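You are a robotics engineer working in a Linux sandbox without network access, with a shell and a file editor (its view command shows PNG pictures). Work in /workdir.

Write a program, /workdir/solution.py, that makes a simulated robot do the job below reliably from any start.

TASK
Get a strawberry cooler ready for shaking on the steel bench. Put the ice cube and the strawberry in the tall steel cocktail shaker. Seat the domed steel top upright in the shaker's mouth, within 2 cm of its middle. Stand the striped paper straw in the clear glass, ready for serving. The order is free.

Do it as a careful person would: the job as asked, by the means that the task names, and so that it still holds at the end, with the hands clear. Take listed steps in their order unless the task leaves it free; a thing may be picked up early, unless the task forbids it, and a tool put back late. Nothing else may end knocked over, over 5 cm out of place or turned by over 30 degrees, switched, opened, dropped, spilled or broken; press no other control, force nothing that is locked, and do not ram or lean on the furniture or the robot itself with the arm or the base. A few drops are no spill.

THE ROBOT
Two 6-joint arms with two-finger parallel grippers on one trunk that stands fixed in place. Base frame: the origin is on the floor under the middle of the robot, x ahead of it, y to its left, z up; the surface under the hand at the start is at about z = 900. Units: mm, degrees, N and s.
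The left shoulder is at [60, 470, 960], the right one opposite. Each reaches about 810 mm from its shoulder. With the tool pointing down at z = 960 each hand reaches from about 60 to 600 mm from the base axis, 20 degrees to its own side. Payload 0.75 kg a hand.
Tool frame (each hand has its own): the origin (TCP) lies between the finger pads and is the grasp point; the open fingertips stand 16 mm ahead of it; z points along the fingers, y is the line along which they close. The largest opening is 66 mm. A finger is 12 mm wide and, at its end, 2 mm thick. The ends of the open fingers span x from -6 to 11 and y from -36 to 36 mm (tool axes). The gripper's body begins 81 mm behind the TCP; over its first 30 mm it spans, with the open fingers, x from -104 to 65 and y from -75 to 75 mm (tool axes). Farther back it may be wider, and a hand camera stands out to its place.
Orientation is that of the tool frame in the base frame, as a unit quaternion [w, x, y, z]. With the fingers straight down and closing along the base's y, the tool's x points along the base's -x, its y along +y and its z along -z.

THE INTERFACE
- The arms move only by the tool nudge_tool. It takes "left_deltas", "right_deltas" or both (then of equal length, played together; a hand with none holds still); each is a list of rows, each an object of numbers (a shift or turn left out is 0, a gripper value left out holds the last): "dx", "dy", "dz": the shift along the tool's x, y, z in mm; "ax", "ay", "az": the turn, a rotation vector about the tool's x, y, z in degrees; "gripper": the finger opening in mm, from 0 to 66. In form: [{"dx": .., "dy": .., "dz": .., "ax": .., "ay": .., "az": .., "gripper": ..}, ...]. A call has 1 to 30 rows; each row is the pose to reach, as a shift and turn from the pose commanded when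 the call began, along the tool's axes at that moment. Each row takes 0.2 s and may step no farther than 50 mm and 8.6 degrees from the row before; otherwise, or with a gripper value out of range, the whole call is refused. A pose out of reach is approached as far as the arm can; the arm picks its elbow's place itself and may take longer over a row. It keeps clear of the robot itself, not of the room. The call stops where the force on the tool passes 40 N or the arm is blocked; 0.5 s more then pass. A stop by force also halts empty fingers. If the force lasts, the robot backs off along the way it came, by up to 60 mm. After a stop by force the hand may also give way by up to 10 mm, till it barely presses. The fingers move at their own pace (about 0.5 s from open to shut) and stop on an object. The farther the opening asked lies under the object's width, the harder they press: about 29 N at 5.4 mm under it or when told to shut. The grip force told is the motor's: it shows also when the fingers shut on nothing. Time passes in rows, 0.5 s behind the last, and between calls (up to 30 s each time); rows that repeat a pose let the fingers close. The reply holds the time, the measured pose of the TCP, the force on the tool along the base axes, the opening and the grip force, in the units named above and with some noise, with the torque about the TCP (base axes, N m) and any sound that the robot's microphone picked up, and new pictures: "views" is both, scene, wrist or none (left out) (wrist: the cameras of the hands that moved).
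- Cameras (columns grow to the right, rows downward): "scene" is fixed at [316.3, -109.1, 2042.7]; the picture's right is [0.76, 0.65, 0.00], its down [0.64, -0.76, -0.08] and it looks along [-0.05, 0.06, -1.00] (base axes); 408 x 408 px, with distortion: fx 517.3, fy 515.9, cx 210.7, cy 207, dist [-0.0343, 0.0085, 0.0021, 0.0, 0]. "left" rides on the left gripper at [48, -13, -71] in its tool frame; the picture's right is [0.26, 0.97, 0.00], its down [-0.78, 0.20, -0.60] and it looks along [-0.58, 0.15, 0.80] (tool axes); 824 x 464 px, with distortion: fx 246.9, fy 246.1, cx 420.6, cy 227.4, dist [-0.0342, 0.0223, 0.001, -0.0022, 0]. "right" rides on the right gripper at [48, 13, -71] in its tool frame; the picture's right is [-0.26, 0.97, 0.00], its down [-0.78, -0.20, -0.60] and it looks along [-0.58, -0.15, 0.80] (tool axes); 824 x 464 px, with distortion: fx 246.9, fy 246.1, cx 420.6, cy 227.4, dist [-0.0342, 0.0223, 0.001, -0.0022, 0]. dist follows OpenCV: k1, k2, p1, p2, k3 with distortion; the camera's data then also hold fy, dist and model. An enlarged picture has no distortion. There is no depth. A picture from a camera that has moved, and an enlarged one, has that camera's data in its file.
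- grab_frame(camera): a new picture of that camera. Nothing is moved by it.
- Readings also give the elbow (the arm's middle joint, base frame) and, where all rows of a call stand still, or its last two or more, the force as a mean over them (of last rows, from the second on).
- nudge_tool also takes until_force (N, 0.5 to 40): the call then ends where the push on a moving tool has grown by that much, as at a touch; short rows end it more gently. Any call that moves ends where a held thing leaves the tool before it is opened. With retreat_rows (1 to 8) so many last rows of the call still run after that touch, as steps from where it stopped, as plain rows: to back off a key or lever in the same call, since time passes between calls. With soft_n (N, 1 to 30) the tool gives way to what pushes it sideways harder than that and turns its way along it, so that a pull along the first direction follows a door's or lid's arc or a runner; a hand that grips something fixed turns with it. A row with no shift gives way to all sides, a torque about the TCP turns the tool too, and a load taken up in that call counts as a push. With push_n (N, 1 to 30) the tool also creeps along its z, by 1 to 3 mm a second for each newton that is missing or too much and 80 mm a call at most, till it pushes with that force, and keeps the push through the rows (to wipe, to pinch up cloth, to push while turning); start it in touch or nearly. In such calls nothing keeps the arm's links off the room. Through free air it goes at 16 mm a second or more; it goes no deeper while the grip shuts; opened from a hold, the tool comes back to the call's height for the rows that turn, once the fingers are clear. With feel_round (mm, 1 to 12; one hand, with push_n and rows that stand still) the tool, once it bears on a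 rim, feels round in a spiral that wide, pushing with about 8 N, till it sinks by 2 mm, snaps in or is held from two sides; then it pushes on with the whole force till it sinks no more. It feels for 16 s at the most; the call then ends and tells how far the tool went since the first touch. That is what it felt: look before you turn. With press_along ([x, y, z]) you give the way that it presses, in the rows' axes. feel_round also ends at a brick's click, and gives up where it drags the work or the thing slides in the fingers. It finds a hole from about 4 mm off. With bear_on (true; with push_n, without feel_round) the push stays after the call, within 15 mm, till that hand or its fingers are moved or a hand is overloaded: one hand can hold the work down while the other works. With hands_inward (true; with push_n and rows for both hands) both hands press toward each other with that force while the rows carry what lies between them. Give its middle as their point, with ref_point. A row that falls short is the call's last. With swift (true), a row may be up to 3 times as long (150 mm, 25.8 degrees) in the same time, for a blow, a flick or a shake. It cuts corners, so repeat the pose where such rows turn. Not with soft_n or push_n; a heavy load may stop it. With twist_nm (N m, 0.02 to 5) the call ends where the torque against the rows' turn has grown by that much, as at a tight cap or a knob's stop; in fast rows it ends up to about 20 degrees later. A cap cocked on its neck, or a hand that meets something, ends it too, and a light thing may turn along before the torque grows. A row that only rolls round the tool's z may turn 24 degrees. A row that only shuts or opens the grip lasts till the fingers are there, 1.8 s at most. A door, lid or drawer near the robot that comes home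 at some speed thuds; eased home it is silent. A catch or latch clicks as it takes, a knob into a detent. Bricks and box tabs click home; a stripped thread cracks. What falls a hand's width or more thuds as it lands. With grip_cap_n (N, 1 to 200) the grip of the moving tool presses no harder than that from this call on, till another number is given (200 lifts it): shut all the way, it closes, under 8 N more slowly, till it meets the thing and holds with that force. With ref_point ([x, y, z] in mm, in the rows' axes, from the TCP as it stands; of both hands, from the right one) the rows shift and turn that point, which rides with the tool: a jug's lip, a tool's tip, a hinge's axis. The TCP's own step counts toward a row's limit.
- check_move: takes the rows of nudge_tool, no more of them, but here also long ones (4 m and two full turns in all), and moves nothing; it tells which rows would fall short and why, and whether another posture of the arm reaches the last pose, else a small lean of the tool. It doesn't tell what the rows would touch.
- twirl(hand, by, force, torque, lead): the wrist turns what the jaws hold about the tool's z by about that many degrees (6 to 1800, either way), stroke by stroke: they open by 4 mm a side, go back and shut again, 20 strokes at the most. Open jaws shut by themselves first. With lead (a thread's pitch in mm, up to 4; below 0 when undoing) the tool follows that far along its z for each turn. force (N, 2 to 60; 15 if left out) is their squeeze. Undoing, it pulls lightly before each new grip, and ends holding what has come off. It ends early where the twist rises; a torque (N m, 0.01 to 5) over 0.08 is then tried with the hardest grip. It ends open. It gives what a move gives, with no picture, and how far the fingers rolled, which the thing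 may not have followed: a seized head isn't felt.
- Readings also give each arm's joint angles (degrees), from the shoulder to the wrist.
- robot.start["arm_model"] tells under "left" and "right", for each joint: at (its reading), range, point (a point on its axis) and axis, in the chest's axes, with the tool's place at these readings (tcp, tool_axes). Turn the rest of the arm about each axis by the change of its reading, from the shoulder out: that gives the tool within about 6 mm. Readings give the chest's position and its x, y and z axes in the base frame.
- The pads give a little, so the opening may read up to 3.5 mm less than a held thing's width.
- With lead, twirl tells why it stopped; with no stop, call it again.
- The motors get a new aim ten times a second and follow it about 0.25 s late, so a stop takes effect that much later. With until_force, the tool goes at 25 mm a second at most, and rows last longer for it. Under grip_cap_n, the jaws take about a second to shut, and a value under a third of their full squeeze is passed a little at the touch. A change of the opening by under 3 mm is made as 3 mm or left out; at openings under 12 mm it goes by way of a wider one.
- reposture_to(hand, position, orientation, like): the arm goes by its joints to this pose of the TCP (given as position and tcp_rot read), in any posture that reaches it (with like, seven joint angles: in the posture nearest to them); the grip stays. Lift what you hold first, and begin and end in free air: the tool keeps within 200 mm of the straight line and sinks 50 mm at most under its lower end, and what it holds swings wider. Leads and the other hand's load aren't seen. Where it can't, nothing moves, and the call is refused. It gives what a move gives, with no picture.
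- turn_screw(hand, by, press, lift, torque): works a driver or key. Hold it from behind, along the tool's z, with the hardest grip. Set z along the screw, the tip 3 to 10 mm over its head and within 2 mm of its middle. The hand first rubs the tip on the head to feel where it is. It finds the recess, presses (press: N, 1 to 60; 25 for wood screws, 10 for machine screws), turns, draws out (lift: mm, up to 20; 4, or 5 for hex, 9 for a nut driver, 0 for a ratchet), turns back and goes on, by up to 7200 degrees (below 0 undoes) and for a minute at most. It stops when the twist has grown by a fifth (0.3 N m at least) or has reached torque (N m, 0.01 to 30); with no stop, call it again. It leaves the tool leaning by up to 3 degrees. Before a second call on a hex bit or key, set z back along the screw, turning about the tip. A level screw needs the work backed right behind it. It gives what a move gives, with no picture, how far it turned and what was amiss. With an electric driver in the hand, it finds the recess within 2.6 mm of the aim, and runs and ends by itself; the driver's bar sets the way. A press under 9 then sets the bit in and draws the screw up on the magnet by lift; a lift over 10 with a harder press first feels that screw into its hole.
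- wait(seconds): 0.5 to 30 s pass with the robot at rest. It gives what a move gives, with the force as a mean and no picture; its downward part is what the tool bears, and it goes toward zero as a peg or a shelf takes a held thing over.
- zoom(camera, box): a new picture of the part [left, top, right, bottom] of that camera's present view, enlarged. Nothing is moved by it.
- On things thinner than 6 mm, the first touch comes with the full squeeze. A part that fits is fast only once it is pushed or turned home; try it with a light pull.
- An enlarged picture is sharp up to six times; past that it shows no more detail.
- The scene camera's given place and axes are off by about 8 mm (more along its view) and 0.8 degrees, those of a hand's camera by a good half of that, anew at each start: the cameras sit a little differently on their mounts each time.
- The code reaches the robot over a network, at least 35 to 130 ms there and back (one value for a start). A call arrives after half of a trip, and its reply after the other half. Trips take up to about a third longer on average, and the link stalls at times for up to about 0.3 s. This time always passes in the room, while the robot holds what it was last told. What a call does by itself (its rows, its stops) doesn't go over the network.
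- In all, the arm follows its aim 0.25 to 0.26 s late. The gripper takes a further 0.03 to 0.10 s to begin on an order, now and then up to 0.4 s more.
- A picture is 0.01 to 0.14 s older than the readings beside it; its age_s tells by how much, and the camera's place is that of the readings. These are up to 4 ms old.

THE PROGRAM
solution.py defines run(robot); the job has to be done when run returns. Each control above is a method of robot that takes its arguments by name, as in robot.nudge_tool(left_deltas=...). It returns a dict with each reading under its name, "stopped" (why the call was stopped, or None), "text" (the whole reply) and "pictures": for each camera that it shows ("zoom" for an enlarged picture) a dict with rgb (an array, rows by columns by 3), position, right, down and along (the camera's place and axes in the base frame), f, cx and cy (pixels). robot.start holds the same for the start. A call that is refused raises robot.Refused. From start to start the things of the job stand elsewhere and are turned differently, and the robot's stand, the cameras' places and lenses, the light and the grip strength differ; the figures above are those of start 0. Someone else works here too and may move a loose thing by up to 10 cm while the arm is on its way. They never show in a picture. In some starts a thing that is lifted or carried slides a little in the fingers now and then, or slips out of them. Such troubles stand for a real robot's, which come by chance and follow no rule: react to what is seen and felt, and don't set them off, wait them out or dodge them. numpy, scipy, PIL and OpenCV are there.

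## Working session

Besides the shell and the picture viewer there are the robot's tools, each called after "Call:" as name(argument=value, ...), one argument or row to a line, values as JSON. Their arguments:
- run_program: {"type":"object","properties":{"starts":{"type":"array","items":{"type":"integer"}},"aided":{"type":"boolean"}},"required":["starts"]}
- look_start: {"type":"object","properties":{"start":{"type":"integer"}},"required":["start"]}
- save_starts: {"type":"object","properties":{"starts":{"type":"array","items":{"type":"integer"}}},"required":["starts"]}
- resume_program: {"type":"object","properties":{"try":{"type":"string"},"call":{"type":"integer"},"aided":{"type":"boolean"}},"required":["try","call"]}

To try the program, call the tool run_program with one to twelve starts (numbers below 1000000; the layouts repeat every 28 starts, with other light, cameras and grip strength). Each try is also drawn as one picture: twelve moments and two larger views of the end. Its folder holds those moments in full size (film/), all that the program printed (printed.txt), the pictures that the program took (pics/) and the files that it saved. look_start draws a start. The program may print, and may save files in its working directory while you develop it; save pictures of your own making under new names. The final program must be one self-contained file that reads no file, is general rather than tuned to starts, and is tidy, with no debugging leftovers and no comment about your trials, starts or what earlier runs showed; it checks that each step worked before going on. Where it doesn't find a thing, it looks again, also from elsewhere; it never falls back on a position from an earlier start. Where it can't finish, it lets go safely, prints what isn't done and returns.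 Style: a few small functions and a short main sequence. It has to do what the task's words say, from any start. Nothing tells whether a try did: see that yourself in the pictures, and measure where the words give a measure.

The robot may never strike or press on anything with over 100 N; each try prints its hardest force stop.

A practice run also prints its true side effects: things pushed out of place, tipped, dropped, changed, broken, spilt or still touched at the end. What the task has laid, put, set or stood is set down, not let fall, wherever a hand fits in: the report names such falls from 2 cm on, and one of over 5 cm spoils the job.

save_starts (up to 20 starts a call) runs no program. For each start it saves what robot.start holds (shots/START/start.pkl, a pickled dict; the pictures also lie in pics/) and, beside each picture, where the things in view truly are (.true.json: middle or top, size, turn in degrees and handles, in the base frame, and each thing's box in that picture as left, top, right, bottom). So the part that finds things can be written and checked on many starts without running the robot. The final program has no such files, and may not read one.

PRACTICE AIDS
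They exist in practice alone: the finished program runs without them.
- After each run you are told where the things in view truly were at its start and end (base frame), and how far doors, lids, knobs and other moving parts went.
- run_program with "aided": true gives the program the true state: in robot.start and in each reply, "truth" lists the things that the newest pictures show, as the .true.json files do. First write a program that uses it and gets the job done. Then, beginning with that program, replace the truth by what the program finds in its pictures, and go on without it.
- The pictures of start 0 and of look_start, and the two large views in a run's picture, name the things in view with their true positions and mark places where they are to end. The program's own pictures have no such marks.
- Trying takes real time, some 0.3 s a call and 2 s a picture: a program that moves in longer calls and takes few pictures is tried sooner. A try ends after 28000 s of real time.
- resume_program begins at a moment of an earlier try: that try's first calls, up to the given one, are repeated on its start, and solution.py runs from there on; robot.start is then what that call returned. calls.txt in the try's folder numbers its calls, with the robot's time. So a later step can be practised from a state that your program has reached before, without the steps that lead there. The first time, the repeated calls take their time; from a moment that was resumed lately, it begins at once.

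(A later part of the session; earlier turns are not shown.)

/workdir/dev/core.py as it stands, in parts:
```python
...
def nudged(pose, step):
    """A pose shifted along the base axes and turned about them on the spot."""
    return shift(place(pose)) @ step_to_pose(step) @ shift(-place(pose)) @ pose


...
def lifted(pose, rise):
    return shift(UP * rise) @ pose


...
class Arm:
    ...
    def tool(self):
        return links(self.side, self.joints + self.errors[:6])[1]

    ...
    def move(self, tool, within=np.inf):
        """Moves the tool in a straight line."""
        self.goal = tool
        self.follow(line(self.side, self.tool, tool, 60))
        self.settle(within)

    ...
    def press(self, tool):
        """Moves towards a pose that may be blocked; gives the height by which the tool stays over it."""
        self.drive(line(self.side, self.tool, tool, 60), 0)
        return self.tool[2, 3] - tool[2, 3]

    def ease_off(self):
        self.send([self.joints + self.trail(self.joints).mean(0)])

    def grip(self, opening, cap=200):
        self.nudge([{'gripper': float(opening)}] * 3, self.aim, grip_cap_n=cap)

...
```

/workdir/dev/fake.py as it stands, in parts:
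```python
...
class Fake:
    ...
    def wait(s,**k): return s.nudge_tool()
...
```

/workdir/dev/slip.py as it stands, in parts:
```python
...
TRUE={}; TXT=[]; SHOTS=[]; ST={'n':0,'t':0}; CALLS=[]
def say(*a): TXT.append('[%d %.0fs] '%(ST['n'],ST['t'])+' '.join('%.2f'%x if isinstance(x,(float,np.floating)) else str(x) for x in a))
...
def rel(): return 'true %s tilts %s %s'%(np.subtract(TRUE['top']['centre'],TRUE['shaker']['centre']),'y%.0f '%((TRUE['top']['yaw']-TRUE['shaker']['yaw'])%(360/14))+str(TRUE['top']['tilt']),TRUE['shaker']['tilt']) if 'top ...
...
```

```bash
cd /workdir && cat > dev/x2.py <<'EOF'
def firm(bench):
    arm=bench.arms[0]; t=arm.tool
    def P(d,yaw=0,xy=(0,0)): arm.press(nudged(t,np.r_[xy,-d,0,0,yaw]))
    say('start',rel())
    for d in range(15,100,7):
        P(d)
        if arm.force>34 or CALLS[-1][2]['stopped']: break
    arm.ease_off(); arm.grip(66); bench.robot.grab_frame(camera='scene'); say('phase end',rel())
EOF
python3 dev/exp.py x2.py 044_start1003:149:firm 044_start1001:143:firm 044_start1002:153:firm 044_start1002:174:firm 044_start1005:153:firm 044_start1006:174:firm
```

```text
(no output)
```

Call:
resume_program(
  try="044_start1003",
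  call=149,
  aided=true,
)

```text
start 1003: the program ran to its end; ended at 354 s after 18 calls; force stops 0; side effects: none; picture: runs/051_start1003/film.png
truly, at the start (base frame, mm): ice cube middle [472.0, -241.0, 912.0], turned 97.0 degrees; cocktail shaker middle [581.0, -8.0, 971.0], turned -87.0 degrees; hulled strawberry middle [500.0, 99.0, 916.0], turned -115.0 degrees; shaker top middle [538.0, -152.0, 946.0], turned -96.0 degrees; paper straw middle [475.0, 56.0, 904.0], turned -90.0 degrees; water glass top [617.0, 178.0, 912.0], turned -136.0 degrees; probe thermometer middle [591.0, 450.0, 909.0], turned -90.0 degrees; microwave door middle [704.0, 366.0, 1051.0], turned to -0.0 degrees (shut 0.0, open 100.0); mini oven temperature dial middle [734.0, -492.0, 1093.0], turned to 0.0 degrees (shut 0.0, open 270.0)
truly, at the end (base frame, mm): cocktail shaker middle [579.0, -8.0, 971.0], turned -82.0 degrees; shaker top middle [576.0, -7.0, 1083.0], turned -77.0 degrees; paper straw middle [475.0, 56.0, 904.0], turned -90.0 degrees; water glass top [617.0, 178.0, 912.0], turned -136.0 degrees; microwave time dial middle [677.0, 121.0, 1057.0], turned to 0.0 degrees (shut 0.0, open 330.0); microwave start button middle [686.0, 99.0, 950.0], slid to -0.0 (shut 0.0, open 2.0); microwave stop button middle [686.0, 143.0, 950.0], slid to -0.0 (shut 0.0, open 2.0); water glass middle [617.0, 178.0, 949.0], turned -136.0 degrees; mini oven door middle [749.0, -272.0, 1044.0], turned to -0.0 degrees (shut 0.0, open 88.0); microwave door middle [704.0, 366.0, 1051.0], turned to -0.0 degrees (shut 0.0, open 100.0)
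truly, parts that move: microwave door turns from 0 (shut) to 100 (open) degrees: -0 at the start, -0 to -0 on the way, -0 at the end; mini oven temperature dial turns from 0 (shut) to 270 (open) degrees: 0 at the start, 0 to 0 on the way, 0 at the end; microwave time dial turns from 0 (shut) to 330 (open) degrees: 0 at the start, 0 to 0 on the way, 0 at the end; microwave start button slides from 0 (shut) to 2 (open) mm: -0 at the start, -0 to -0 on the way, -0 at the end; microwave stop button slides from 0 (shut) to 2 (open) mm: -0 at the start, -0 to -0 on the way, -0 at the end; mini oven door turns from 0 (shut) to 88 (open) degrees: -0 at the start, -0 to -0 on the way, -0 at the end
```

Call:
resume_program(
  try="044_start1002",
  call=153,
  aided=true,
)

```text
start 1002: the program ran to its end; ended at 352 s after 11 calls; force stops 0; side effects: none; picture: runs/052_start1002/film.png
truly, at the start (base frame, mm): ice cube middle [503.0, -298.0, 912.0], turned 46.0 degrees; cocktail shaker middle [602.0, -129.0, 971.0], turned -62.0 degrees; hulled strawberry middle [443.0, -169.0, 916.0], turned -154.0 degrees; shaker top middle [609.0, -360.0, 946.0], turned 21.0 degrees; paper straw middle [489.0, 16.0, 904.0], turned -93.0 degrees; water glass top [540.0, 161.0, 912.0], turned -40.0 degrees; probe thermometer middle [625.0, 404.0, 909.0], turned -93.0 degrees; mini oven temperature dial middle [720.0, -544.0, 1093.0], turned to 0.0 degrees (shut 0.0, open 270.0)
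truly, at the end (base frame, mm): cocktail shaker middle [602.0, -131.0, 971.0], turned -60.0 degrees; shaker top middle [602.0, -130.0, 1086.0], turned 16.0 degrees; paper straw middle [489.0, 16.0, 904.0], turned -93.0 degrees; water glass top [540.0, 161.0, 912.0], turned -40.0 degrees; microwave time dial middle [694.0, 71.0, 1057.0], turned to 0.0 degrees (shut 0.0, open 330.0); mini oven door middle [746.0, -325.0, 1044.0], turned to -0.0 degrees (shut 0.0, open 88.0); microwave start button middle [702.0, 49.0, 950.0], slid to -0.0 (shut 0.0, open 2.0); microwave stop button middle [704.0, 93.0, 950.0], slid to -0.0 (shut 0.0, open 2.0); water glass middle [540.0, 161.0, 949.0], turned -40.0 degrees; mini oven temperature dial middle [720.0, -544.0, 1093.0], turned to 0.0 degrees (shut 0.0, open 270.0); mini oven timer dial middle [720.0, -544.0, 994.0], turned to 0.0 degrees (shut 0.0, open 270.0)
truly, parts that move: mini oven temperature dial turns from 0 (shut) to 270 (open) degrees: 0 at the start, 0 to 0 on the way, 0 at the end; microwave time dial turns from 0 (shut) to 330 (open) degrees: 0 at the start, 0 to 0 on the way, 0 at the end; mini oven door turns from 0 (shut) to 88 (open) degrees: -0 at the start, -0 to -0 on the way, -0 at the end; microwave start button slides from 0 (shut) to 2 (open) mm: -0 at the start, -0 to -0 on the way, -0 at the end; microwave stop button slides from 0 (shut) to 2 (open) mm: -0 at the start, -0 to -0 on the way, -0 at the end; mini oven timer dial turns from 0 (shut) to 270 (open) degrees: 0 at the start, 0 to 0 on the way, 0 at the end
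```

```bash
cd /workdir && for r in 051 052; do grep -h "press\|phase" runs/${r}_*/trace.txt | sed -E 's/.*off//; s/ +/ /g'; done
```

```text
 [-0.3 0.9 14.3] [5.3, 9.1, 10.9] true [ -1. 1. 114.] tilts y5 4 0
 [-1.1 0.5 20.9] [6.1, 9.4, 12.2] true [ -1. 1. 114.] tilts y5 5 0
 [-2.1 0.1 27.5] [4.6, 7.3, 15.1] true [ -1. 0. 114.] tilts y5 5 0
 [-2.6 -0.8 33.3] [4.7, 8.3, 14.9] true [ -2. 0. 113.] tilts y5 6 1
 [-3.3 -0.7 39.2] [4.2, 4.7, 15.0] true [ -3. 0. 113.] tilts y5 7 1
 [-4.1 -0.1 44.7] [5.3, 9.1, 17.7] true [ -3. 1. 112.] tilts y5 7 0
 [-4.3 -0.6 49.2] [4.7, 6.1, 19.1] true [ -3. 1. 112.] tilts y5 7 1
 [-4.2 -1. 54.4] [1.4, 2.3, 20.6] true [ -3. 1. 112.] tilts y4 7 1
 [-3.8 -2.6 58.5] [0.5, 0.4, 21.2] true [ -3. 0. 113.] tilts y5 7 1
 [-4.6 -2.4 62.6] [-2.0, 0.0, 23.6] true [ -3. 1. 113.] tilts y5 7 1
 [-5. -1.9 68.2] [9.3, 8.1, 26.5] true [ -3. 1. 112.] tilts y5 7 0
 [-4.3 -3.5 74.4] [-5.3, -5.8, 25.8] true [ -3. 0. 113.] tilts y4 7 1
 [-4.4 -4. 81.3] [-1.0, -3.7, 29.4] true [ -3. 0. 113.] tilts y5 7 1
[18 354s] phase end true [ -3. 1. 112.] tilts y5 7 0
 [ 2.8 -0.3 14.1] [13.4, 9.7, 17.1] true [ 4. -1. 115.] tilts y26 3 2
 [ 1. -0.1 20.8] [12.2, 7.9, 19.1] true [ 3. -1. 116.] tilts y25 3 1
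 [ 0.4 0.4 27.7] [11.9, 6.2, 22.6] true [ 2. 0. 116.] tilts y25 3 1
 [-0.4 0.5 34.4] [10.9, 6.4, 22.9] true [ 3. 0. 115.] tilts y25 4 1
 [ 0.2 -0.2 41. ] [14.6, 9.7, 27.3] true [ 3. -1. 115.] tilts y25 4 1
 [ 0.2 0.3 47.6] [15.8, 10.6, 30.3] true [ 3. -1. 115.] tilts y25 4 2
[11 352s] phase end true [ 0. 1. 115.] tilts y25 6 0
```

```bash
cd /workdir && cat > dev/x2.py <<'EOF'
def firm(bench):
    arm=bench.arms[0]; t=arm.tool
    def show(w): bench.robot.grab_frame(camera='scene'); say('phase',w,arm.tool[2,3]-t[2,3],TRUE['shaker']['centre'],rel())
    show('start')
    for d in (2,4,4,4): arm.move(lifted(t,d)); show('lift')
    for i in range(3): bench.robot.wait(seconds=5); show('wait')
    for y in (6,-6,6,-6): arm.move(nudged(t,np.array([0,0,4,0,0,y]))); show('twist')
    for a in ((4,0),(0,4),(-4,0),(0,-4)): arm.move(nudged(t,np.array([0,0,4,*a,0]))); show('tilt')
EOF
python3 dev/exp.py x2.py 044_start1003:149:firm; grep -lE "pinpoint shaker.*score 0.50.* 912.6" runs/*/trace.txt
```

```text
runs/040_start47/trace.txt
```

Call:
resume_program(
  try="044_start1003",
  call=149,
  aided=true,
)

```text
start 1003: the program ran to its end; ended at 366 s after 33 calls; force stops 0; side effects: shaker lid is still touched; picture: runs/053_start1003/film.png
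truly, at the start (base frame, mm): ice cube middle [472.0, -241.0, 912.0], turned 97.0 degrees; cocktail shaker middle [581.0, -8.0, 971.0], turned -87.0 degrees; hulled strawberry middle [500.0, 99.0, 916.0], turned -115.0 degrees; shaker top middle [538.0, -152.0, 946.0], turned -96.0 degrees; paper straw middle [475.0, 56.0, 904.0], turned -90.0 degrees; water glass top [617.0, 178.0, 912.0], turned -136.0 degrees; probe thermometer middle [591.0, 450.0, 909.0], turned -90.0 degrees; microwave door middle [704.0, 366.0, 1051.0], turned to -0.0 degrees (shut 0.0, open 100.0); mini oven temperature dial middle [734.0, -492.0, 1093.0], turned to 0.0 degrees (shut 0.0, open 270.0)
truly, at the end (base frame, mm): cocktail shaker middle [590.0, -10.0, 980.0], turned -78.0 degrees; shaker top middle [582.0, -7.0, 1092.0], turned -82.0 degrees; paper straw middle [475.0, 56.0, 904.0], turned -90.0 degrees; water glass top [617.0, 178.0, 912.0], turned -136.0 degrees; microwave time dial middle [677.0, 121.0, 1057.0], turned to 0.0 degrees (shut 0.0, open 330.0); microwave start button middle [686.0, 99.0, 950.0], slid to -0.0 (shut 0.0, open 2.0); microwave stop button middle [686.0, 143.0, 950.0], slid to -0.0 (shut 0.0, open 2.0); water glass middle [617.0, 178.0, 949.0], turned -136.0 degrees; mini oven door middle [749.0, -272.0, 1044.0], turned to -0.0 degrees (shut 0.0, open 88.0); microwave door middle [704.0, 366.0, 1051.0], turned to -0.0 degrees (shut 0.0, open 100.0)
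truly, parts that move: microwave door turns from 0 (shut) to 100 (open) degrees: -0 at the start, -0 to -0 on the way, -0 at the end; mini oven temperature dial turns from 0 (shut) to 270 (open) degrees: 0 at the start, 0 to 0 on the way, 0 at the end; microwave time dial turns from 0 (shut) to 330 (open) degrees: 0 at the start, 0 to 0 on the way, 0 at the end; microwave start button slides from 0 (shut) to 2 (open) mm: -0 at the start, -0 to -0 on the way, -0 at the end; microwave stop button slides from 0 (shut) to 2 (open) mm: -0 at the start, -0 to -0 on the way, -0 at the end; mini oven door turns from 0 (shut) to 88 (open) degrees: -0 at the start, -0 to -0 on the way, -0 at the end
```

```bash
cd /workdir && for r in 053; do grep -h "phase" runs/${r}_*/trace.txt | sed -E 's/.*off//; s/ +/ /g'; done
```

```text
[3 326s] phase start 0.00 [581.0, -8.0, 971.0] true [ 0. 0. 115.] tilts y5 3 0
[5 328s] phase lift 0.08 [582.0, -8.0, 971.0] true [ 0. 0. 115.] tilts y5 3 0
[7 330s] phase lift 1.48 [582.0, -8.0, 972.0] true [ 0. 1. 115.] tilts y5 4 0
[9 332s] phase lift 0.65 [582.0, -8.0, 971.0] true [ 0. 1. 116.] tilts y5 3 0
[11 333s] phase lift 0.57 [582.0, -8.0, 971.0] true [ -1. 0. 115.] tilts y5 3 0
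[13 339s] phase wait 0.57 [582.0, -8.0, 971.0] true [ -1. 0. 115.] tilts y5 3 0
[15 344s] phase wait 0.57 [582.0, -8.0, 971.0] true [ -1. 0. 115.] tilts y5 3 0
[17 350s] phase wait 0.57 [582.0, -8.0, 971.0] true [ -1. 0. 115.] tilts y5 3 0
[19 352s] phase twist 7.53 [582.0, -8.0, 971.0] true [ -1. 0. 122.] tilts y5 4 0
[21 354s] phase twist 1.36 [582.0, -8.0, 971.0] true [ -1. 1. 116.] tilts y20 3 0
[23 356s] phase twist -1.45 [586.0, -11.0, 971.0] true [ -2. 2. 114.] tilts y22 4 1
[25 358s] phase twist -1.44 [581.0, -6.0, 971.0] true [ -2. 1. 113.] tilts y22 3 1
[27 360s] phase tilt 2.55 [582.0, -4.0, 976.0] true [ 1. -4. 112.] tilts y22 2 3
[29 362s] phase tilt -0.30 [571.0, -14.0, 973.0] true [ 8. 4. 112.] tilts y22 4 5
[31 364s] phase tilt 3.54 [581.0, -21.0, 977.0] true [ 0. 11. 112.] tilts y22 6 5
[33 366s] phase tilt 6.66 [590.0, -10.0, 980.0] true [ -8. 3. 112.] tilts y22 6 3
```

```bash
cd /workdir; wc -l src/*.py; cat src/f_steps.py
```

```text
  170 src/a_geometry.py
  258 src/b_vision.py
   43 src/c_calib.py
  178 src/d_arm.py
  256 src/e_bench.py
  369 src/f_steps.py
 1274 total


# ---------------------------------------------------------------- planning

def tilt_of(pose):
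    return angle_between(pose[:3, 2], UP)


def pinches(point, in_tool, headings, leans):
    """Tool poses that have a place between the fingers at a point."""
    return [tool_at(point, towards, lean) @ shift(-in_tool) for towards, lean in product(headings, leans)]


def awkwardness(arm, risk, tools):
    """The worst risk of some tool poses, and a cost for fingers that point across the arm."""
    across = angle_between(tools[0][:3, 2] * [1, 1, 0], (place(tools[0]) - shoulder(arm.side)) * [1, 1, 0])
    return (across / 25) ** 2 + max(risk(joints_for(arm.side, tool)) for tool in tools)


def grasps(bench, arm, name, tools, opening):
    """For each tool pose, the cost and the stops of getting there along the fingers."""
    risk = bench.risk(arm, opening, name)
    for tool in tools:
        stops = [backed(tool, distance) for distance in (130, 55, 15, 0)]
        yield awkwardness(arm, risk, stops + [backed(tool, 90), lifted(tool, 40)]), (arm, stops, opening)


def releases(bench, arm):
    """The costs and stops of bringing the fingertips down into the shaker's mouth; deeper is better."""
    risk = bench.risk(arm, 38, 'shaker')
    for depth, lean, towards in product((19, 12, 5, -2), range(10, 61, 5), -SIDES[arm.side] * np.arange(-10, 91, 10)):
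        tool, = pinches(bench.mouth + apply(turn(UP * towards), [13, 0, -depth]), TIPS, [towards], [lean])
        points = apply(tool, FINGER + [0, 19, 0]) - bench.mouth
        gap = np.maximum(RADII['shaker'] - 1 - norm(points[:, :2], axis=1), points[:, 2]).min()
        stops = [backed(lifted(tool, depth + 40), 80), lifted(tool, depth + 40), tool]
        yield awkwardness(arm, risk, stops) + dislike(3 * gap) - depth + lean / 5, (arm, stops, None)


def settings(bench, arm, held, poses, rise):
    """The costs of setting a load down from some way above, at one of some poses turned about the vertical."""
    risk = bench.risk(arm, 66, 'straw')
    for (spot, attitude), angle in product(poses, range(0, 360, 10)):
        pose = shift(spot) @ turn(UP * angle) @ attitude
        yield awkwardness(arm, risk, [lifted(pose, up) @ inv(held) for up in (0, rise)]), pose


def stands(bench, arm, held):
    """The costs of standing the straw in the middle of the glass, leaning a little towards the rim."""
    floor = place(bench.things['glass']) + UP * 14
    return settings(bench, arm, held, [(floor, turn([0, tilt, 0]) @ shift(UP * -100)) for tilt in (165, 195)], 115)


def plan_release(bench, _):
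    return cheapest((option for arm in bench.arms if arm.load for option in releases(bench, arm)), 'into the shaker')


def plan_morsel(bench, name):
    pose, options = bench.things[name], []
    for arm in bench.arms:
        onward = min(cost for cost, _ in releases(bench, arm))
        for skew, lean in product(range(-40, 41, 10), range(10, 51, 5)):
            tools = pinches(apply(pose, UP * 12.5), TIPS, heading(pose[:, 0]) + skew + np.arange(0, 360, 90), [lean])
            tools = [tool for tool in tools if abs(tool[:, 1] @ pose[:, 2]) < 0.2]
            extra = onward + (lean / 10 - 2) ** 2 + (name == 'ice') * (skew / 5) ** 4
            options += [(cost + extra, way) for cost, way in grasps(bench, arm, name, tools, 42 if name == 'ice' else 46)]
    return cheapest(options, f'to the {name}')


def plan_top(bench, name):
    options = []
    for arm, lean in product(bench.arms, range(25, 96, 5)):
        seats = pinches(bench.mouth + UP * CAP, PADS, range(-90, 91, 10), [lean])
        onward = min(cost for cost, _ in grasps(bench, arm, name, seats, 66)) + (lean / 10 - 3.5) ** 2
        tools = [tool for tool in bench.things[name] @ pinches(UP * CAP, PADS, range(0, 360, 10), [lean])
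                 if apply(tool, hand_points(66))[:, 2].min() > BENCH + 3]
        options += [(cost + onward, way) for cost, way in grasps(bench, arm, name, tools, 66)]
    return cheapest(options, 'to the top')


def both_ways(straw):
    return straw, straw @ turn([180, 0, 0])


def plan_straw(bench, name):
    """The straw is taken by one end, best where it juts over the edge and the fingers can reach well round it."""
    options = []
    for arm, straw, (about, lean) in product(bench.arms, both_ways(bench.things[name]),
                                             ((0, 45), (0, 33), (0, 15), (0, 0), (180, 0), (180, 15))):
        end = apply(straw, UP * -STRAW_GRIP)
        tool, = pinches(end, UP * 12, [heading(straw[:, 2]) + about], [lean])
        extra = 60 * (arm.side == 'right')
        if bench.overhang(end) < 10:
            tool, extra = lifted(tool, BENCH + 1.3 - apply(tool, FINGER)[:, 2].min()), extra + 100
        extra += min(cost for cost, _ in stands(bench, arm, inv(tool) @ straw))
        options += [(cost + extra, way) for cost, way in grasps(bench, arm, name, [tool], 30)]
    return cheapest(options, 'to the straw')


# ---------------------------------------------------------------- taking and letting go

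def check_hold(arm, squeeze=0.35):
    if not arm.holds(squeeze):
        raise Trouble(f'the {arm.load} is not firmly in the fingers')


def take(bench, arm, name):
    """Notes that the shut fingers have a thing, lifts it a little and checks the hold."""
    arm.load, arm.held, arm.taken_at = name, inv(arm.tool) @ bench.things.pop(name), arm.tool
    for rise in (12, 40):
        check_hold(arm)
        arm.move(lifted(arm.taken_at, rise))
    check_hold(arm)


def let_go(bench, arm):
    """Sets a load back where it was taken, unless it has slipped out, and opens the hand."""
    if arm.holds():
        bench.park(bench.other(arm))
        bench.travel(arm, lifted(arm.taken_at, 40))
        arm.press(arm.taken_at)
    arm.grip(min(arm.opening + 20, 66))
    bench.lose(arm.load)
    bench.dropped.add(arm.load)
    arm.load = None
    arm.move(backed(arm.tool, 60))
    arm.grip(66)


# ---------------------------------------------------------------- the ice and the strawberry

def shows(name, light):
    """Whether the shaker's floor has a bright patch for the ice, or a dark one for the strawberry."""
    dark, floor, bright = np.percentile(light, [15, 60, 90])
    return (bright - floor if name == 'ice' else floor - dark) > 0.22


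def carry_to_shaker(bench, name):
    arm = bench.approach(name, plan_morsel, 'shaker')
    arm.grip(0, 10 if name == 'ice' else 3)
    take(bench, arm, name)
    bench.approach('shaker', plan_release)
    check_hold(arm)
    arm.grip(arm.opening + 8)
    arm.load = None
    arm.move(lifted(arm.tool, bench.mouth[2] + 45 - arm.tool[2, 3]))
    arm.grip(66)
    return arm


def put_in_shaker(name, bench):
    """A thing that slipped and is nowhere on the bench may have fallen in, so the look inside decides."""
    bench.locate('shaker')
    arm = carry_to_shaker(bench, name) if name in bench.things else bench.arms[0]
    if not shows(name, bench.look_inside(arm)):
        bench.lose(name)
        bench.dropped.add(name)
        raise Trouble(f'the {name} was not seen in the shaker')


# ---------------------------------------------------------------- the top

def sight_mouth(bench, watcher, top, attempt):
    """The pose of the top, which is expected at a pose over the shaker; None unless both are seen.

    The shaker stands on the bench, or hangs from the top if that has stuck in its mouth.
    """
    shots = bench.observe(watcher, bench.mouth + UP * 18, 85, attempt)
    top = pinpoint('top', shots, top, 14, 10, 16)
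    levels = [(BENCH, 0)] + [(top.pose[2, 3] - HEIGHTS['shaker'] + 4, 4)] * (not bench.closed)
    bench.things['shaker'] = max((pinpoint('shaker', shots, shift([*bench.mouth[:2], foot]), 16, play)
                                  for foot, play in levels), key=lambda sighting: sighting.score).pose
    return top.pose if bench.confirm('shaker', shots) and top.margin > 0.1 - attempt / 50 else None


def next_seat(bench, arm, tried):
    """A pose of the top on the rim, turned a little from those already tried."""
    options = []
    for cost, pose in settings(bench, arm, arm.held, [(bench.mouth, np.eye(4))], 30):
        turns = np.array([angle_between(pose[:3, 0], old[:3, 0]) for old in tried])
        options.append((cost + 40 * sum(turns < 5) + sum(turns[:1]) / 2, pose))
    return cheapest(options, 'onto the shaker')


def line_up(bench, arm, tried):
    """Holds the top upright just over the mouth, as the other hand sees it; gives its pose on the rim.

    Once there, the top stays low, as the shaker may hang from it.
    """
    for attempt in range(6):
        bench.locate('shaker')
        seat = next_seat(bench, arm, tried)
        hover = lifted(seat, 16) @ inv(arm.held)
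        bench.park(bench.other(arm))
        if norm(place(hover) - place(arm.tool)) > 35:
            bench.travel(arm, lifted(hover, 9))
        arm.move(hover, 2)
        top = sight_mouth(bench, bench.other(arm), arm.tool @ arm.held, attempt + len(tried) % 3)
        check_hold(arm)
        if top is not None:
            arm.held = inv(arm.tool) @ top
            if tilt_of(top) < 3 + attempt / 2:
                return shift(bench.mouth - place(seat)) @ seat
    raise Trouble('the top was not seen upright over the shaker')


def push_in(arm, tool, firmly):
    """Lowers the top from a tool pose with it on the rim, and presses it home; False if it catches on the rim."""
    arm.move(lifted(tool, 9), 1.5)
    arm.move(lifted(tool, 4), 0.9)
    for aim in range(0, 31, 3):
        depth = aim - arm.press(lifted(tool, -aim))
        if depth < min(3.3, aim - 7) and not firmly:
            arm.move(lifted(tool, 16))
            return False
        if depth > PLUG + 12:
            raise Trouble('the top met no shaker')
        if arm.force > 33 and depth < aim - 12 or PLUG - 1.2 < depth < aim - 6:
            break
    arm.ease_off()
    return True


def check_seated(bench, watcher):
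    for attempt in range(6):
        bench.locate('shaker')
        top = sight_mouth(bench, watcher, bench.standing['top'], attempt)
        if top is None:
            continue
        if tilt_of(top) < 5 and norm(place(top) - place(bench.standing['top'])) < 7:
            return
        bench.things['top'], bench.closed = top, False
        raise Trouble('the top is not right down in the mouth')
    raise Trouble('the top was not seen on the shaker')


def seat_top(bench):
    """The fit is tight, so a top that catches is lined up anew and turned a little."""
    arm = bench.approach('top', plan_top, 'shaker')
    arm.grip(0)
    bench.closed = False
    take(bench, arm, 'top')
    seats = []
    for tries_left in reversed(range(10)):
        seats.append(line_up(bench, arm, seats))
        stuck = bench.things['shaker'][2, 3] > BENCH + 8
        if push_in(arm, seats[-1] @ inv(arm.held), stuck or not tries_left):
            break
    arm.grip(66)
    arm.load, bench.closed = None, True
    arm.move(backed(arm.tool, 70))
    check_seated(bench, bench.other(arm))


# ---------------------------------------------------------------- the straw

def nip(arm):
    """Shuts the fingers just onto the straw, which a full squeeze would crush.

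    Their least step is about 4 mm, so they are first set to the opening from which that step ends in a light grip.
    """
    wide, ready = 18.2, 11.15
    for attempt in range(30):
        arm.grip(wide, 3)
        arm.settle(1.3)
        arm.grip(np.clip(arm.opening - 7, 10.5, 12), 3)
        miss = arm.opening - ready
        wide = np.clip(wide - miss / 2, 16.5, 19.5)
        if abs(miss) < 0.3 + attempt / 50:
            arm.grip(arm.opening - 3.65, 3)
            if arm.squeeze > 1.7:
                return
    raise Trouble('the fingers found no hold on the straw')


def sight_straw(shots, poses):
    """The pose of the straw, which is expected near one of many poses; None unless it is seen."""
    nearby = shift(grid((10, 2), (10, 2), (0, 1)))[:, None] @ turn(grid((5, 1), (5, 1), (0, 1)))
    poses = likeliest('straw', shots, poses, 2.5)[1] @ nearby.reshape(-1, 4, 4)
    straw = Sighting('straw', shots, likeliest('straw', shots, poses, 2.5)[1], (5, 5, 5, 5, 5, 5))
    return straw.pose if straw.margin > -0.1 else None


def held_straws(arm):
    """The poses of a straw that may have swung and slid in the fingers."""
    swings = turn(grid((24, 1.2), (24, 1.2), (0, 1)))[:, None] @ shift(np.outer(STRAW_GRIP + np.arange(-6, 13, 3), UP))
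    return arm.tool @ arm.held @ shift(UP * -STRAW_GRIP) @ swings.reshape(-1, 4, 4)


def leaning_straws(glass):
    """The poses of a straw that stands on the floor of the glass and leans on its rim."""
    tips = grid((24, 3), (24, 3), (0, 1)) + UP * 14
    rims = turn(np.outer(range(0, 360, 5), UP))[:, :3, :3] @ [31, 0, HEIGHTS['glass']]
    halfway = unit(unit(rims[:, None] - tips) + UP).reshape(-1, 3)
    return glass @ shift(np.tile(tips, (len(rims), 1))) @ turn(180 * halfway) @ shift(UP * 100)


def hang_over_glass(bench, arm):
    """Holds the straw over the glass, as the other hand sees it; gives its pose on the glass's floor."""
    for attempt in range(4):
        bench.locate('glass')
        foot, stand = place(bench.things['glass']), cheapest(stands(bench, arm, arm.held), 'into the glass')
        bench.travel(arm, lifted(stand, 115) @ inv(arm.held))
        shots = bench.observe(bench.other(arm), foot + UP * 145, 140, attempt)
        check_hold(arm)
        straw, glass = sight_straw(shots, held_straws(arm)), bench.confirm('glass', shots)
        if glass and straw is not None:
            arm.held = inv(arm.tool) @ straw
            return shift(place(glass.pose) - foot) @ stand
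    raise Trouble('the straw was not seen over the glass')


def carry_to_glass(bench):
    arm = bench.approach('straw', plan_straw, 'glass')
    nip(arm)
    bench.things['straw'] = min(both_ways(bench.things['straw']), key=lambda straw: (inv(straw) @ arm.tool)[2, 3])
    take(bench, arm, 'straw')
    check_hold(arm, 1)
    stand = hang_over_glass(bench, arm)
    for rise in (105, 20, 0):
        arm.move(lifted(stand, rise) @ inv(arm.held), 2)
    arm.grip(24, 3)
    arm.load, bench.things['straw'] = None, stand
    arm.move(lifted(arm.tool, 60))
    arm.grip(66)
    return arm


def stand_straw(bench):
    bench.locate('glass')
    watcher = bench.other(carry_to_glass(bench)) if 'straw' in bench.things else bench.arms[0]
    glass = bench.things['glass']
    for attempt in range(3):
        if sight_straw(bench.observe(watcher, apply(glass, UP * 110), 110, attempt), leaning_straws(glass)) is not None:
            return
    bench.lose('straw')
    raise Trouble('the straw was not seen in the glass')


# ---------------------------------------------------------------- the job

def succeeds(bench, step, tries):
    """Whether a step works within some tries; before each, the hands let go of what they hold."""
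    for _ in range(tries):
        try:
            for arm in bench.arms:
                if arm.load:
                    let_go(bench, arm)
            step(bench)
            return True
        except (Trouble, bench.robot.Refused) as trouble:
            print(f'trouble: {trouble}')
    return False


def clear_hands(bench):
    for arm in bench.arms:
        bench.park(arm)


def run(robot):
    bench = Bench(robot)
    ready = succeeds(bench, Bench.survey, 2)
    for task, step in (('put the ice cube in the shaker', partial(put_in_shaker, 'ice')),
                       ('put the strawberry in the shaker', partial(put_in_shaker, 'strawberry')),
                       ('seat the top', seat_top), ('stand the straw in the glass', stand_straw)):
        if not (ready and succeeds(bench, step, 4)):
            print(f'not done: {task}')
    if not succeeds(bench, clear_hands, 2):
        print('not done: take the hands clear')
```

```bash
cd /workdir; cat src/d_arm.py; cat dev/x2.py; cat dev/exp.py
```

```text
# ---------------------------------------------------------------- arms

def mirrored(points):
    return np.r_[points, points * [1, -1, 1]]


def hand_points(opening):
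    return mirrored(np.r_[FINGER + [0, opening / 2, 0], BODY])


def lifted(pose, rise):
    return shift(UP * rise) @ pose


def backed(tool, distance):
    return tool @ shift(UP * -distance)


def drawn_in(side, tool, fits=lambda tool: True):
    """The tool drawn towards its shoulder till the arm reaches it with a bent elbow, and it fits."""
    for _ in range(40):
        if norm(apply(tool, UP * -199.8) - shoulder(side)) < 578 and fits(tool):
            break
        tool = shift(10 * unit((shoulder(side) - place(tool)) * [1, 1, 0])) @ tool
    return tool


def strides(start, end, length, angle):
    step = pose_to_step(inv(start) @ end)
    return max(norm(step[:3]) / length, norm(step[3:]) / angle)


def line(side, start, end, spacing=20):
    """Joint angles along a straight move of the tool; None stands for a pose out of reach."""
    steps = np.linspace(0, pose_to_step(inv(start) @ end), int(strides(start, end, spacing, spacing / 4)) + 2)
    return [joints_for(side, start @ step_to_pose(step)) for step in steps[1:]]


def paced(side, path, speed):
    """A joint path cut into runs of rows, at a share of the top speed; each run starts and ends gently."""
    tools = [links(side, joints)[1] for joints in path]
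    progress = np.cumsum([0] + [strides(*pair, 46 * speed, 8) for pair in zip(tools, tools[1:])])
    cuts = np.linspace(0, progress[-1], int(progress[-1] / 16) + 2)
    for begin, end in zip(cuts, cuts[1:]):
        marks = begin + (end - begin) * np.sin(np.linspace(0, np.pi / 2, int(1.6 * (end - begin)) + 5)[1:]) ** 2
        yield np.transpose([np.interp(marks, progress, angles) for angles in np.transpose(path)])


def route(side, start, end, height):
    """Joint angles that take the tool up to a height, swing it across and bring it down."""
    first, second = (drawn_in(side, lifted(tool, height - tool[2, 3])) if height > tool[2, 3] else tool
                     for tool in (start, end))
    up, across = line(side, start, first), joints_for(side, second)
    if up[-1] is None or across is None:
        return [None]
    return up + list(np.linspace(up[-1], across, int(norm(across - up[-1]) / 3) + 2)) + line(side, second, end)


class Arm:
    """One arm, driven by its true pose: it makes up for joint offsets and for joints that trail."""

    def __init__(self, robot, side):
        self.robot, self.side, self.errors = robot, side, np.zeros(12)
        self.rest = tool_at([250, 400 * SIDES[side], 1170], -15 * SIDES[side], 10)
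        self.load, self.held, self.taken_at = None, None, None
        self.note(robot.start)
        self.goal, self.aim, self.lag = self.tool, self.joints, np.zeros((2, 6))

    @property
    def tool(self):
        return links(self.side, self.joints + self.errors[:6])[1]

    def note(self, reply):
        read = shift(reply[self.side + '_position'])
        read[:3, :3] = Rotation.from_quat(np.roll(reply[self.side + '_tcp_rot'], -1)).as_matrix()
        self.joints = joints_for(self.side, read)
        self.opening, self.squeeze = reply[self.side + '_grip_width'], reply[self.side + '_finger_force']
        self.force = norm(reply[self.side + '_ft_force'])

    def nudge(self, rows, aim, **options):
        """Plays rows that end with the joints aimed at some angles; gives why they were cut short, if they were."""
        reply = self.robot.nudge_tool(**{self.side + '_deltas': rows}, **options)
        self.note(reply)
        self.aim = self.joints if reply['stopped'] else aim
        return reply['stopped']

    def trail(self, joints):
        """How far each joint's aim has to lead while its angle falls (first row) or grows (second row)."""
        wrist = apply(links(self.side, joints)[0], UP * 300) - shoulder(self.side)
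        lead = self.lag + [-JOINT_PLAY / 2, JOINT_PLAY / 2]
        lead[0, 1] -= max(0.6, norm(wrist[:2]) / 140 - 0.9)
        return lead

    def send(self, aims):
        """Aims the joints along a path; False if a force cut that short."""
        for rows in paced(self.side, [self.aim, *aims], 0.4 if self.load else 1):
            frame = inv(links(self.side, self.aim)[1])
            steps = [pose_to_step(frame @ links(self.side, aim)[1]).tolist() for aim in rows]
            stopped = self.nudge([dict(zip(('dx', 'dy', 'dz', 'ax', 'ay', 'az'), step)) for step in steps], rows[-1])
            if stopped and 'force' in stopped:
                return False
            if stopped:
                raise Trouble(f'the {self.side} arm {stopped}')
        return True

    def drive(self, path, learning):
        """Drives through true joint angles and learns from where the joints come to rest; False if stopped."""
        if any(joints is None for joints in path):
            raise Trouble('a pose is out of reach')
        start = goal = turned = self.joints
        aims, growing = [self.aim], np.zeros(6, int)
        for joints in path - self.errors[:6]:
            moving = abs(joints - goal) > 0.04
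            turned = np.where(moving & (growing != (joints > goal)), goal, turned)
            growing, goal = np.where(moving, joints > goal, growing), np.where(moving, joints, goal)
            aims.append(np.where(moving, goal + np.choose(growing, self.trail(goal)), aims[-1]))
        arrived = self.send(aims)
        telling = np.array([1 - growing, growing]) * (goal != start) * (turned == start) | (abs(goal - turned) > 4)
        self.lag = self.lag + arrived * telling * np.clip(learning * (goal - self.joints), -0.4, 0.4)
        return arrived

    def follow(self, path):
        """Drives along a path. The joints' friction alone can stop it, so it goes on while that gains ground."""
        remaining = np.inf
        while not self.drive(path, 0.7):
            gaps = norm(path - self.errors[:6] - self.joints, axis=1)
            if gaps[-1] > remaining - 1:
                raise Trouble(f'the {self.side} arm is blocked')
            path, remaining = path[gaps.argmin():], gaps[-1]
        if norm(place(self.tool) - place(links(self.side, path[-1])[1])) > 35:
            self.aim = self.joints
            raise Trouble(f'the {self.side} arm fell short')

    def move(self, tool, within=np.inf):
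        """Moves the tool in a straight line."""
        self.goal = tool
        self.follow(line(self.side, self.tool, tool, 60))
        self.settle(within)

    def settle(self, within):
        """Corrects till the tool is within some millimetres of its last goal."""
        for attempt in range(7):
            if norm((place(self.tool) - place(self.goal)) * [1, 1, 0.6]) < within + attempt ** 2 / 40:
                return
            self.follow(line(self.side, self.tool, self.goal, 60))

    def press(self, tool):
        """Moves towards a pose that may be blocked; gives the height by which the tool stays over it."""
        self.drive(line(self.side, self.tool, tool, 60), 0)
        return self.tool[2, 3] - tool[2, 3]

    def ease_off(self):
        self.send([self.joints + self.trail(self.joints).mean(0)])

    def grip(self, opening, cap=200):
        self.nudge([{'gripper': float(opening)}] * 3, self.aim, grip_cap_n=cap)

    def holds(self, squeeze=0.35):
        """Whether the fingers, given a moment to settle, are on their load."""
        self.note(self.robot.wait(seconds=1))
        least, most = WIDTHS[self.load]
        return least < self.opening < most and self.squeeze > squeeze

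    def look(self, point=None, radius=None):
        """A picture from this hand's camera, enlarged to a radius round a point if these are given."""
        picture = self.robot.grab_frame(camera=self.side)['pictures'][self.side]
        shot = Shot(picture, self.side, self.joints, self.opening).correct(self.errors)
        if self.load:
            shot = shot.without({self.load: self.tool @ self.held})
        if point is None:
            return shot
        size = np.array(shot.light.shape[::-1])
        half = size * min(radius * picture['f'] / apply(shot.view, point)[2] / size[1], 0.5)
        centre = shot.project(shot.view, [point])[0].clip(half, size - half)
        reply = self.robot.zoom(camera=self.side, box=np.r_[centre - half, centre + half].astype(int).tolist())
        return Shot(reply['pictures']['zoom'], self.side, self.joints, self.opening).correct(self.errors)
def firm(bench):
    arm=bench.arms[0]; t=arm.tool
    def show(w): bench.robot.grab_frame(camera='scene'); say('phase',w,arm.tool[2,3]-t[2,3],TRUE['shaker']['centre'],rel())
    show('start')
    for d in (2,4,4,4): arm.move(lifted(t,d)); show('lift')
    for i in range(3): bench.robot.wait(seconds=5); show('wait')
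    for y in (6,-6,6,-6): arm.move(nudged(t,np.array([0,0,4,0,0,y]))); show('twist')
    for a in ((4,0),(0,4),(-4,0),(0,-4)): arm.move(nudged(t,np.array([0,0,4,*a,0]))); show('tilt')
# python3 dev/exp.py body.py run:call:func ...   -> solution.py that restores the Bench of that moment and calls func(bench)
from util import *
states=[]
for a in sys.argv[2:]:
    run,call,fn=a.split(':'); L=Log(run); call=int(call)
    e=[e for e in L.L['shots'] if e['call']<=call+1][-1]; r=[c[2] for c in L.calls[:call] if 'left_position' in c[2]][-1]
    aims={h:links(h,read(L.L['start'],h))[1] for h in SIDES}
    for k,kw,rep in L.calls[:call]:
        for h in SIDES:
            if h+'_deltas' in kw: aims[h]=links(h,read(rep,h))[1] if rep['stopped'] else aims[h]@step_to_pose(np.array([kw[h+'_deltas'][-1].get(q,0.) for q in('dx','dy','dz','ax','ay','az')]))
    states.append(dict(aims={h:joints_for(h,aims[h]).tolist() for h in SIDES},key=r['left_position']+r['right_position'],fn=fn,errors={k:v.tolist() for k,v in L.err.items()},frame=L.L['frame'].tolist(),things={k:v.tolist() for k,v in e['things'].items()},
        loads={s:(l,h.tolist()) for s,t,l,h,o in e['arms'] if l}))
src=open('dev/core.py').read()+'\nSTATES=%r\n'%states+open('dev/'+sys.argv[1]).read()+'''
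def run(robot):
    robot.start=dict(robot.start,**robot.wait(seconds=.5))
    s=min(STATES,key=lambda s:norm(np.subtract(s['key'],robot.start['left_position']+robot.start['right_position'])))
    b=Bench(robot); b.frame=np.array(s['frame']); b.things={k:np.array(v) for k,v in s['things'].items()}; b.lost=set()
    for a in b.arms:
        a.errors=np.array(s['errors'][a.side]); a.aim=np.array(s['aims'][a.side])
        if a.side in s['loads']: a.load,a.held=s['loads'][a.side][0],np.array(s['loads'][a.side][1])
    robot.grab_frame(camera='scene'); _gauge(None,b)
    globals()[s['fn']](b)
'''+open('dev/trace.py').read()
open('solution.py','w').write(src)
```

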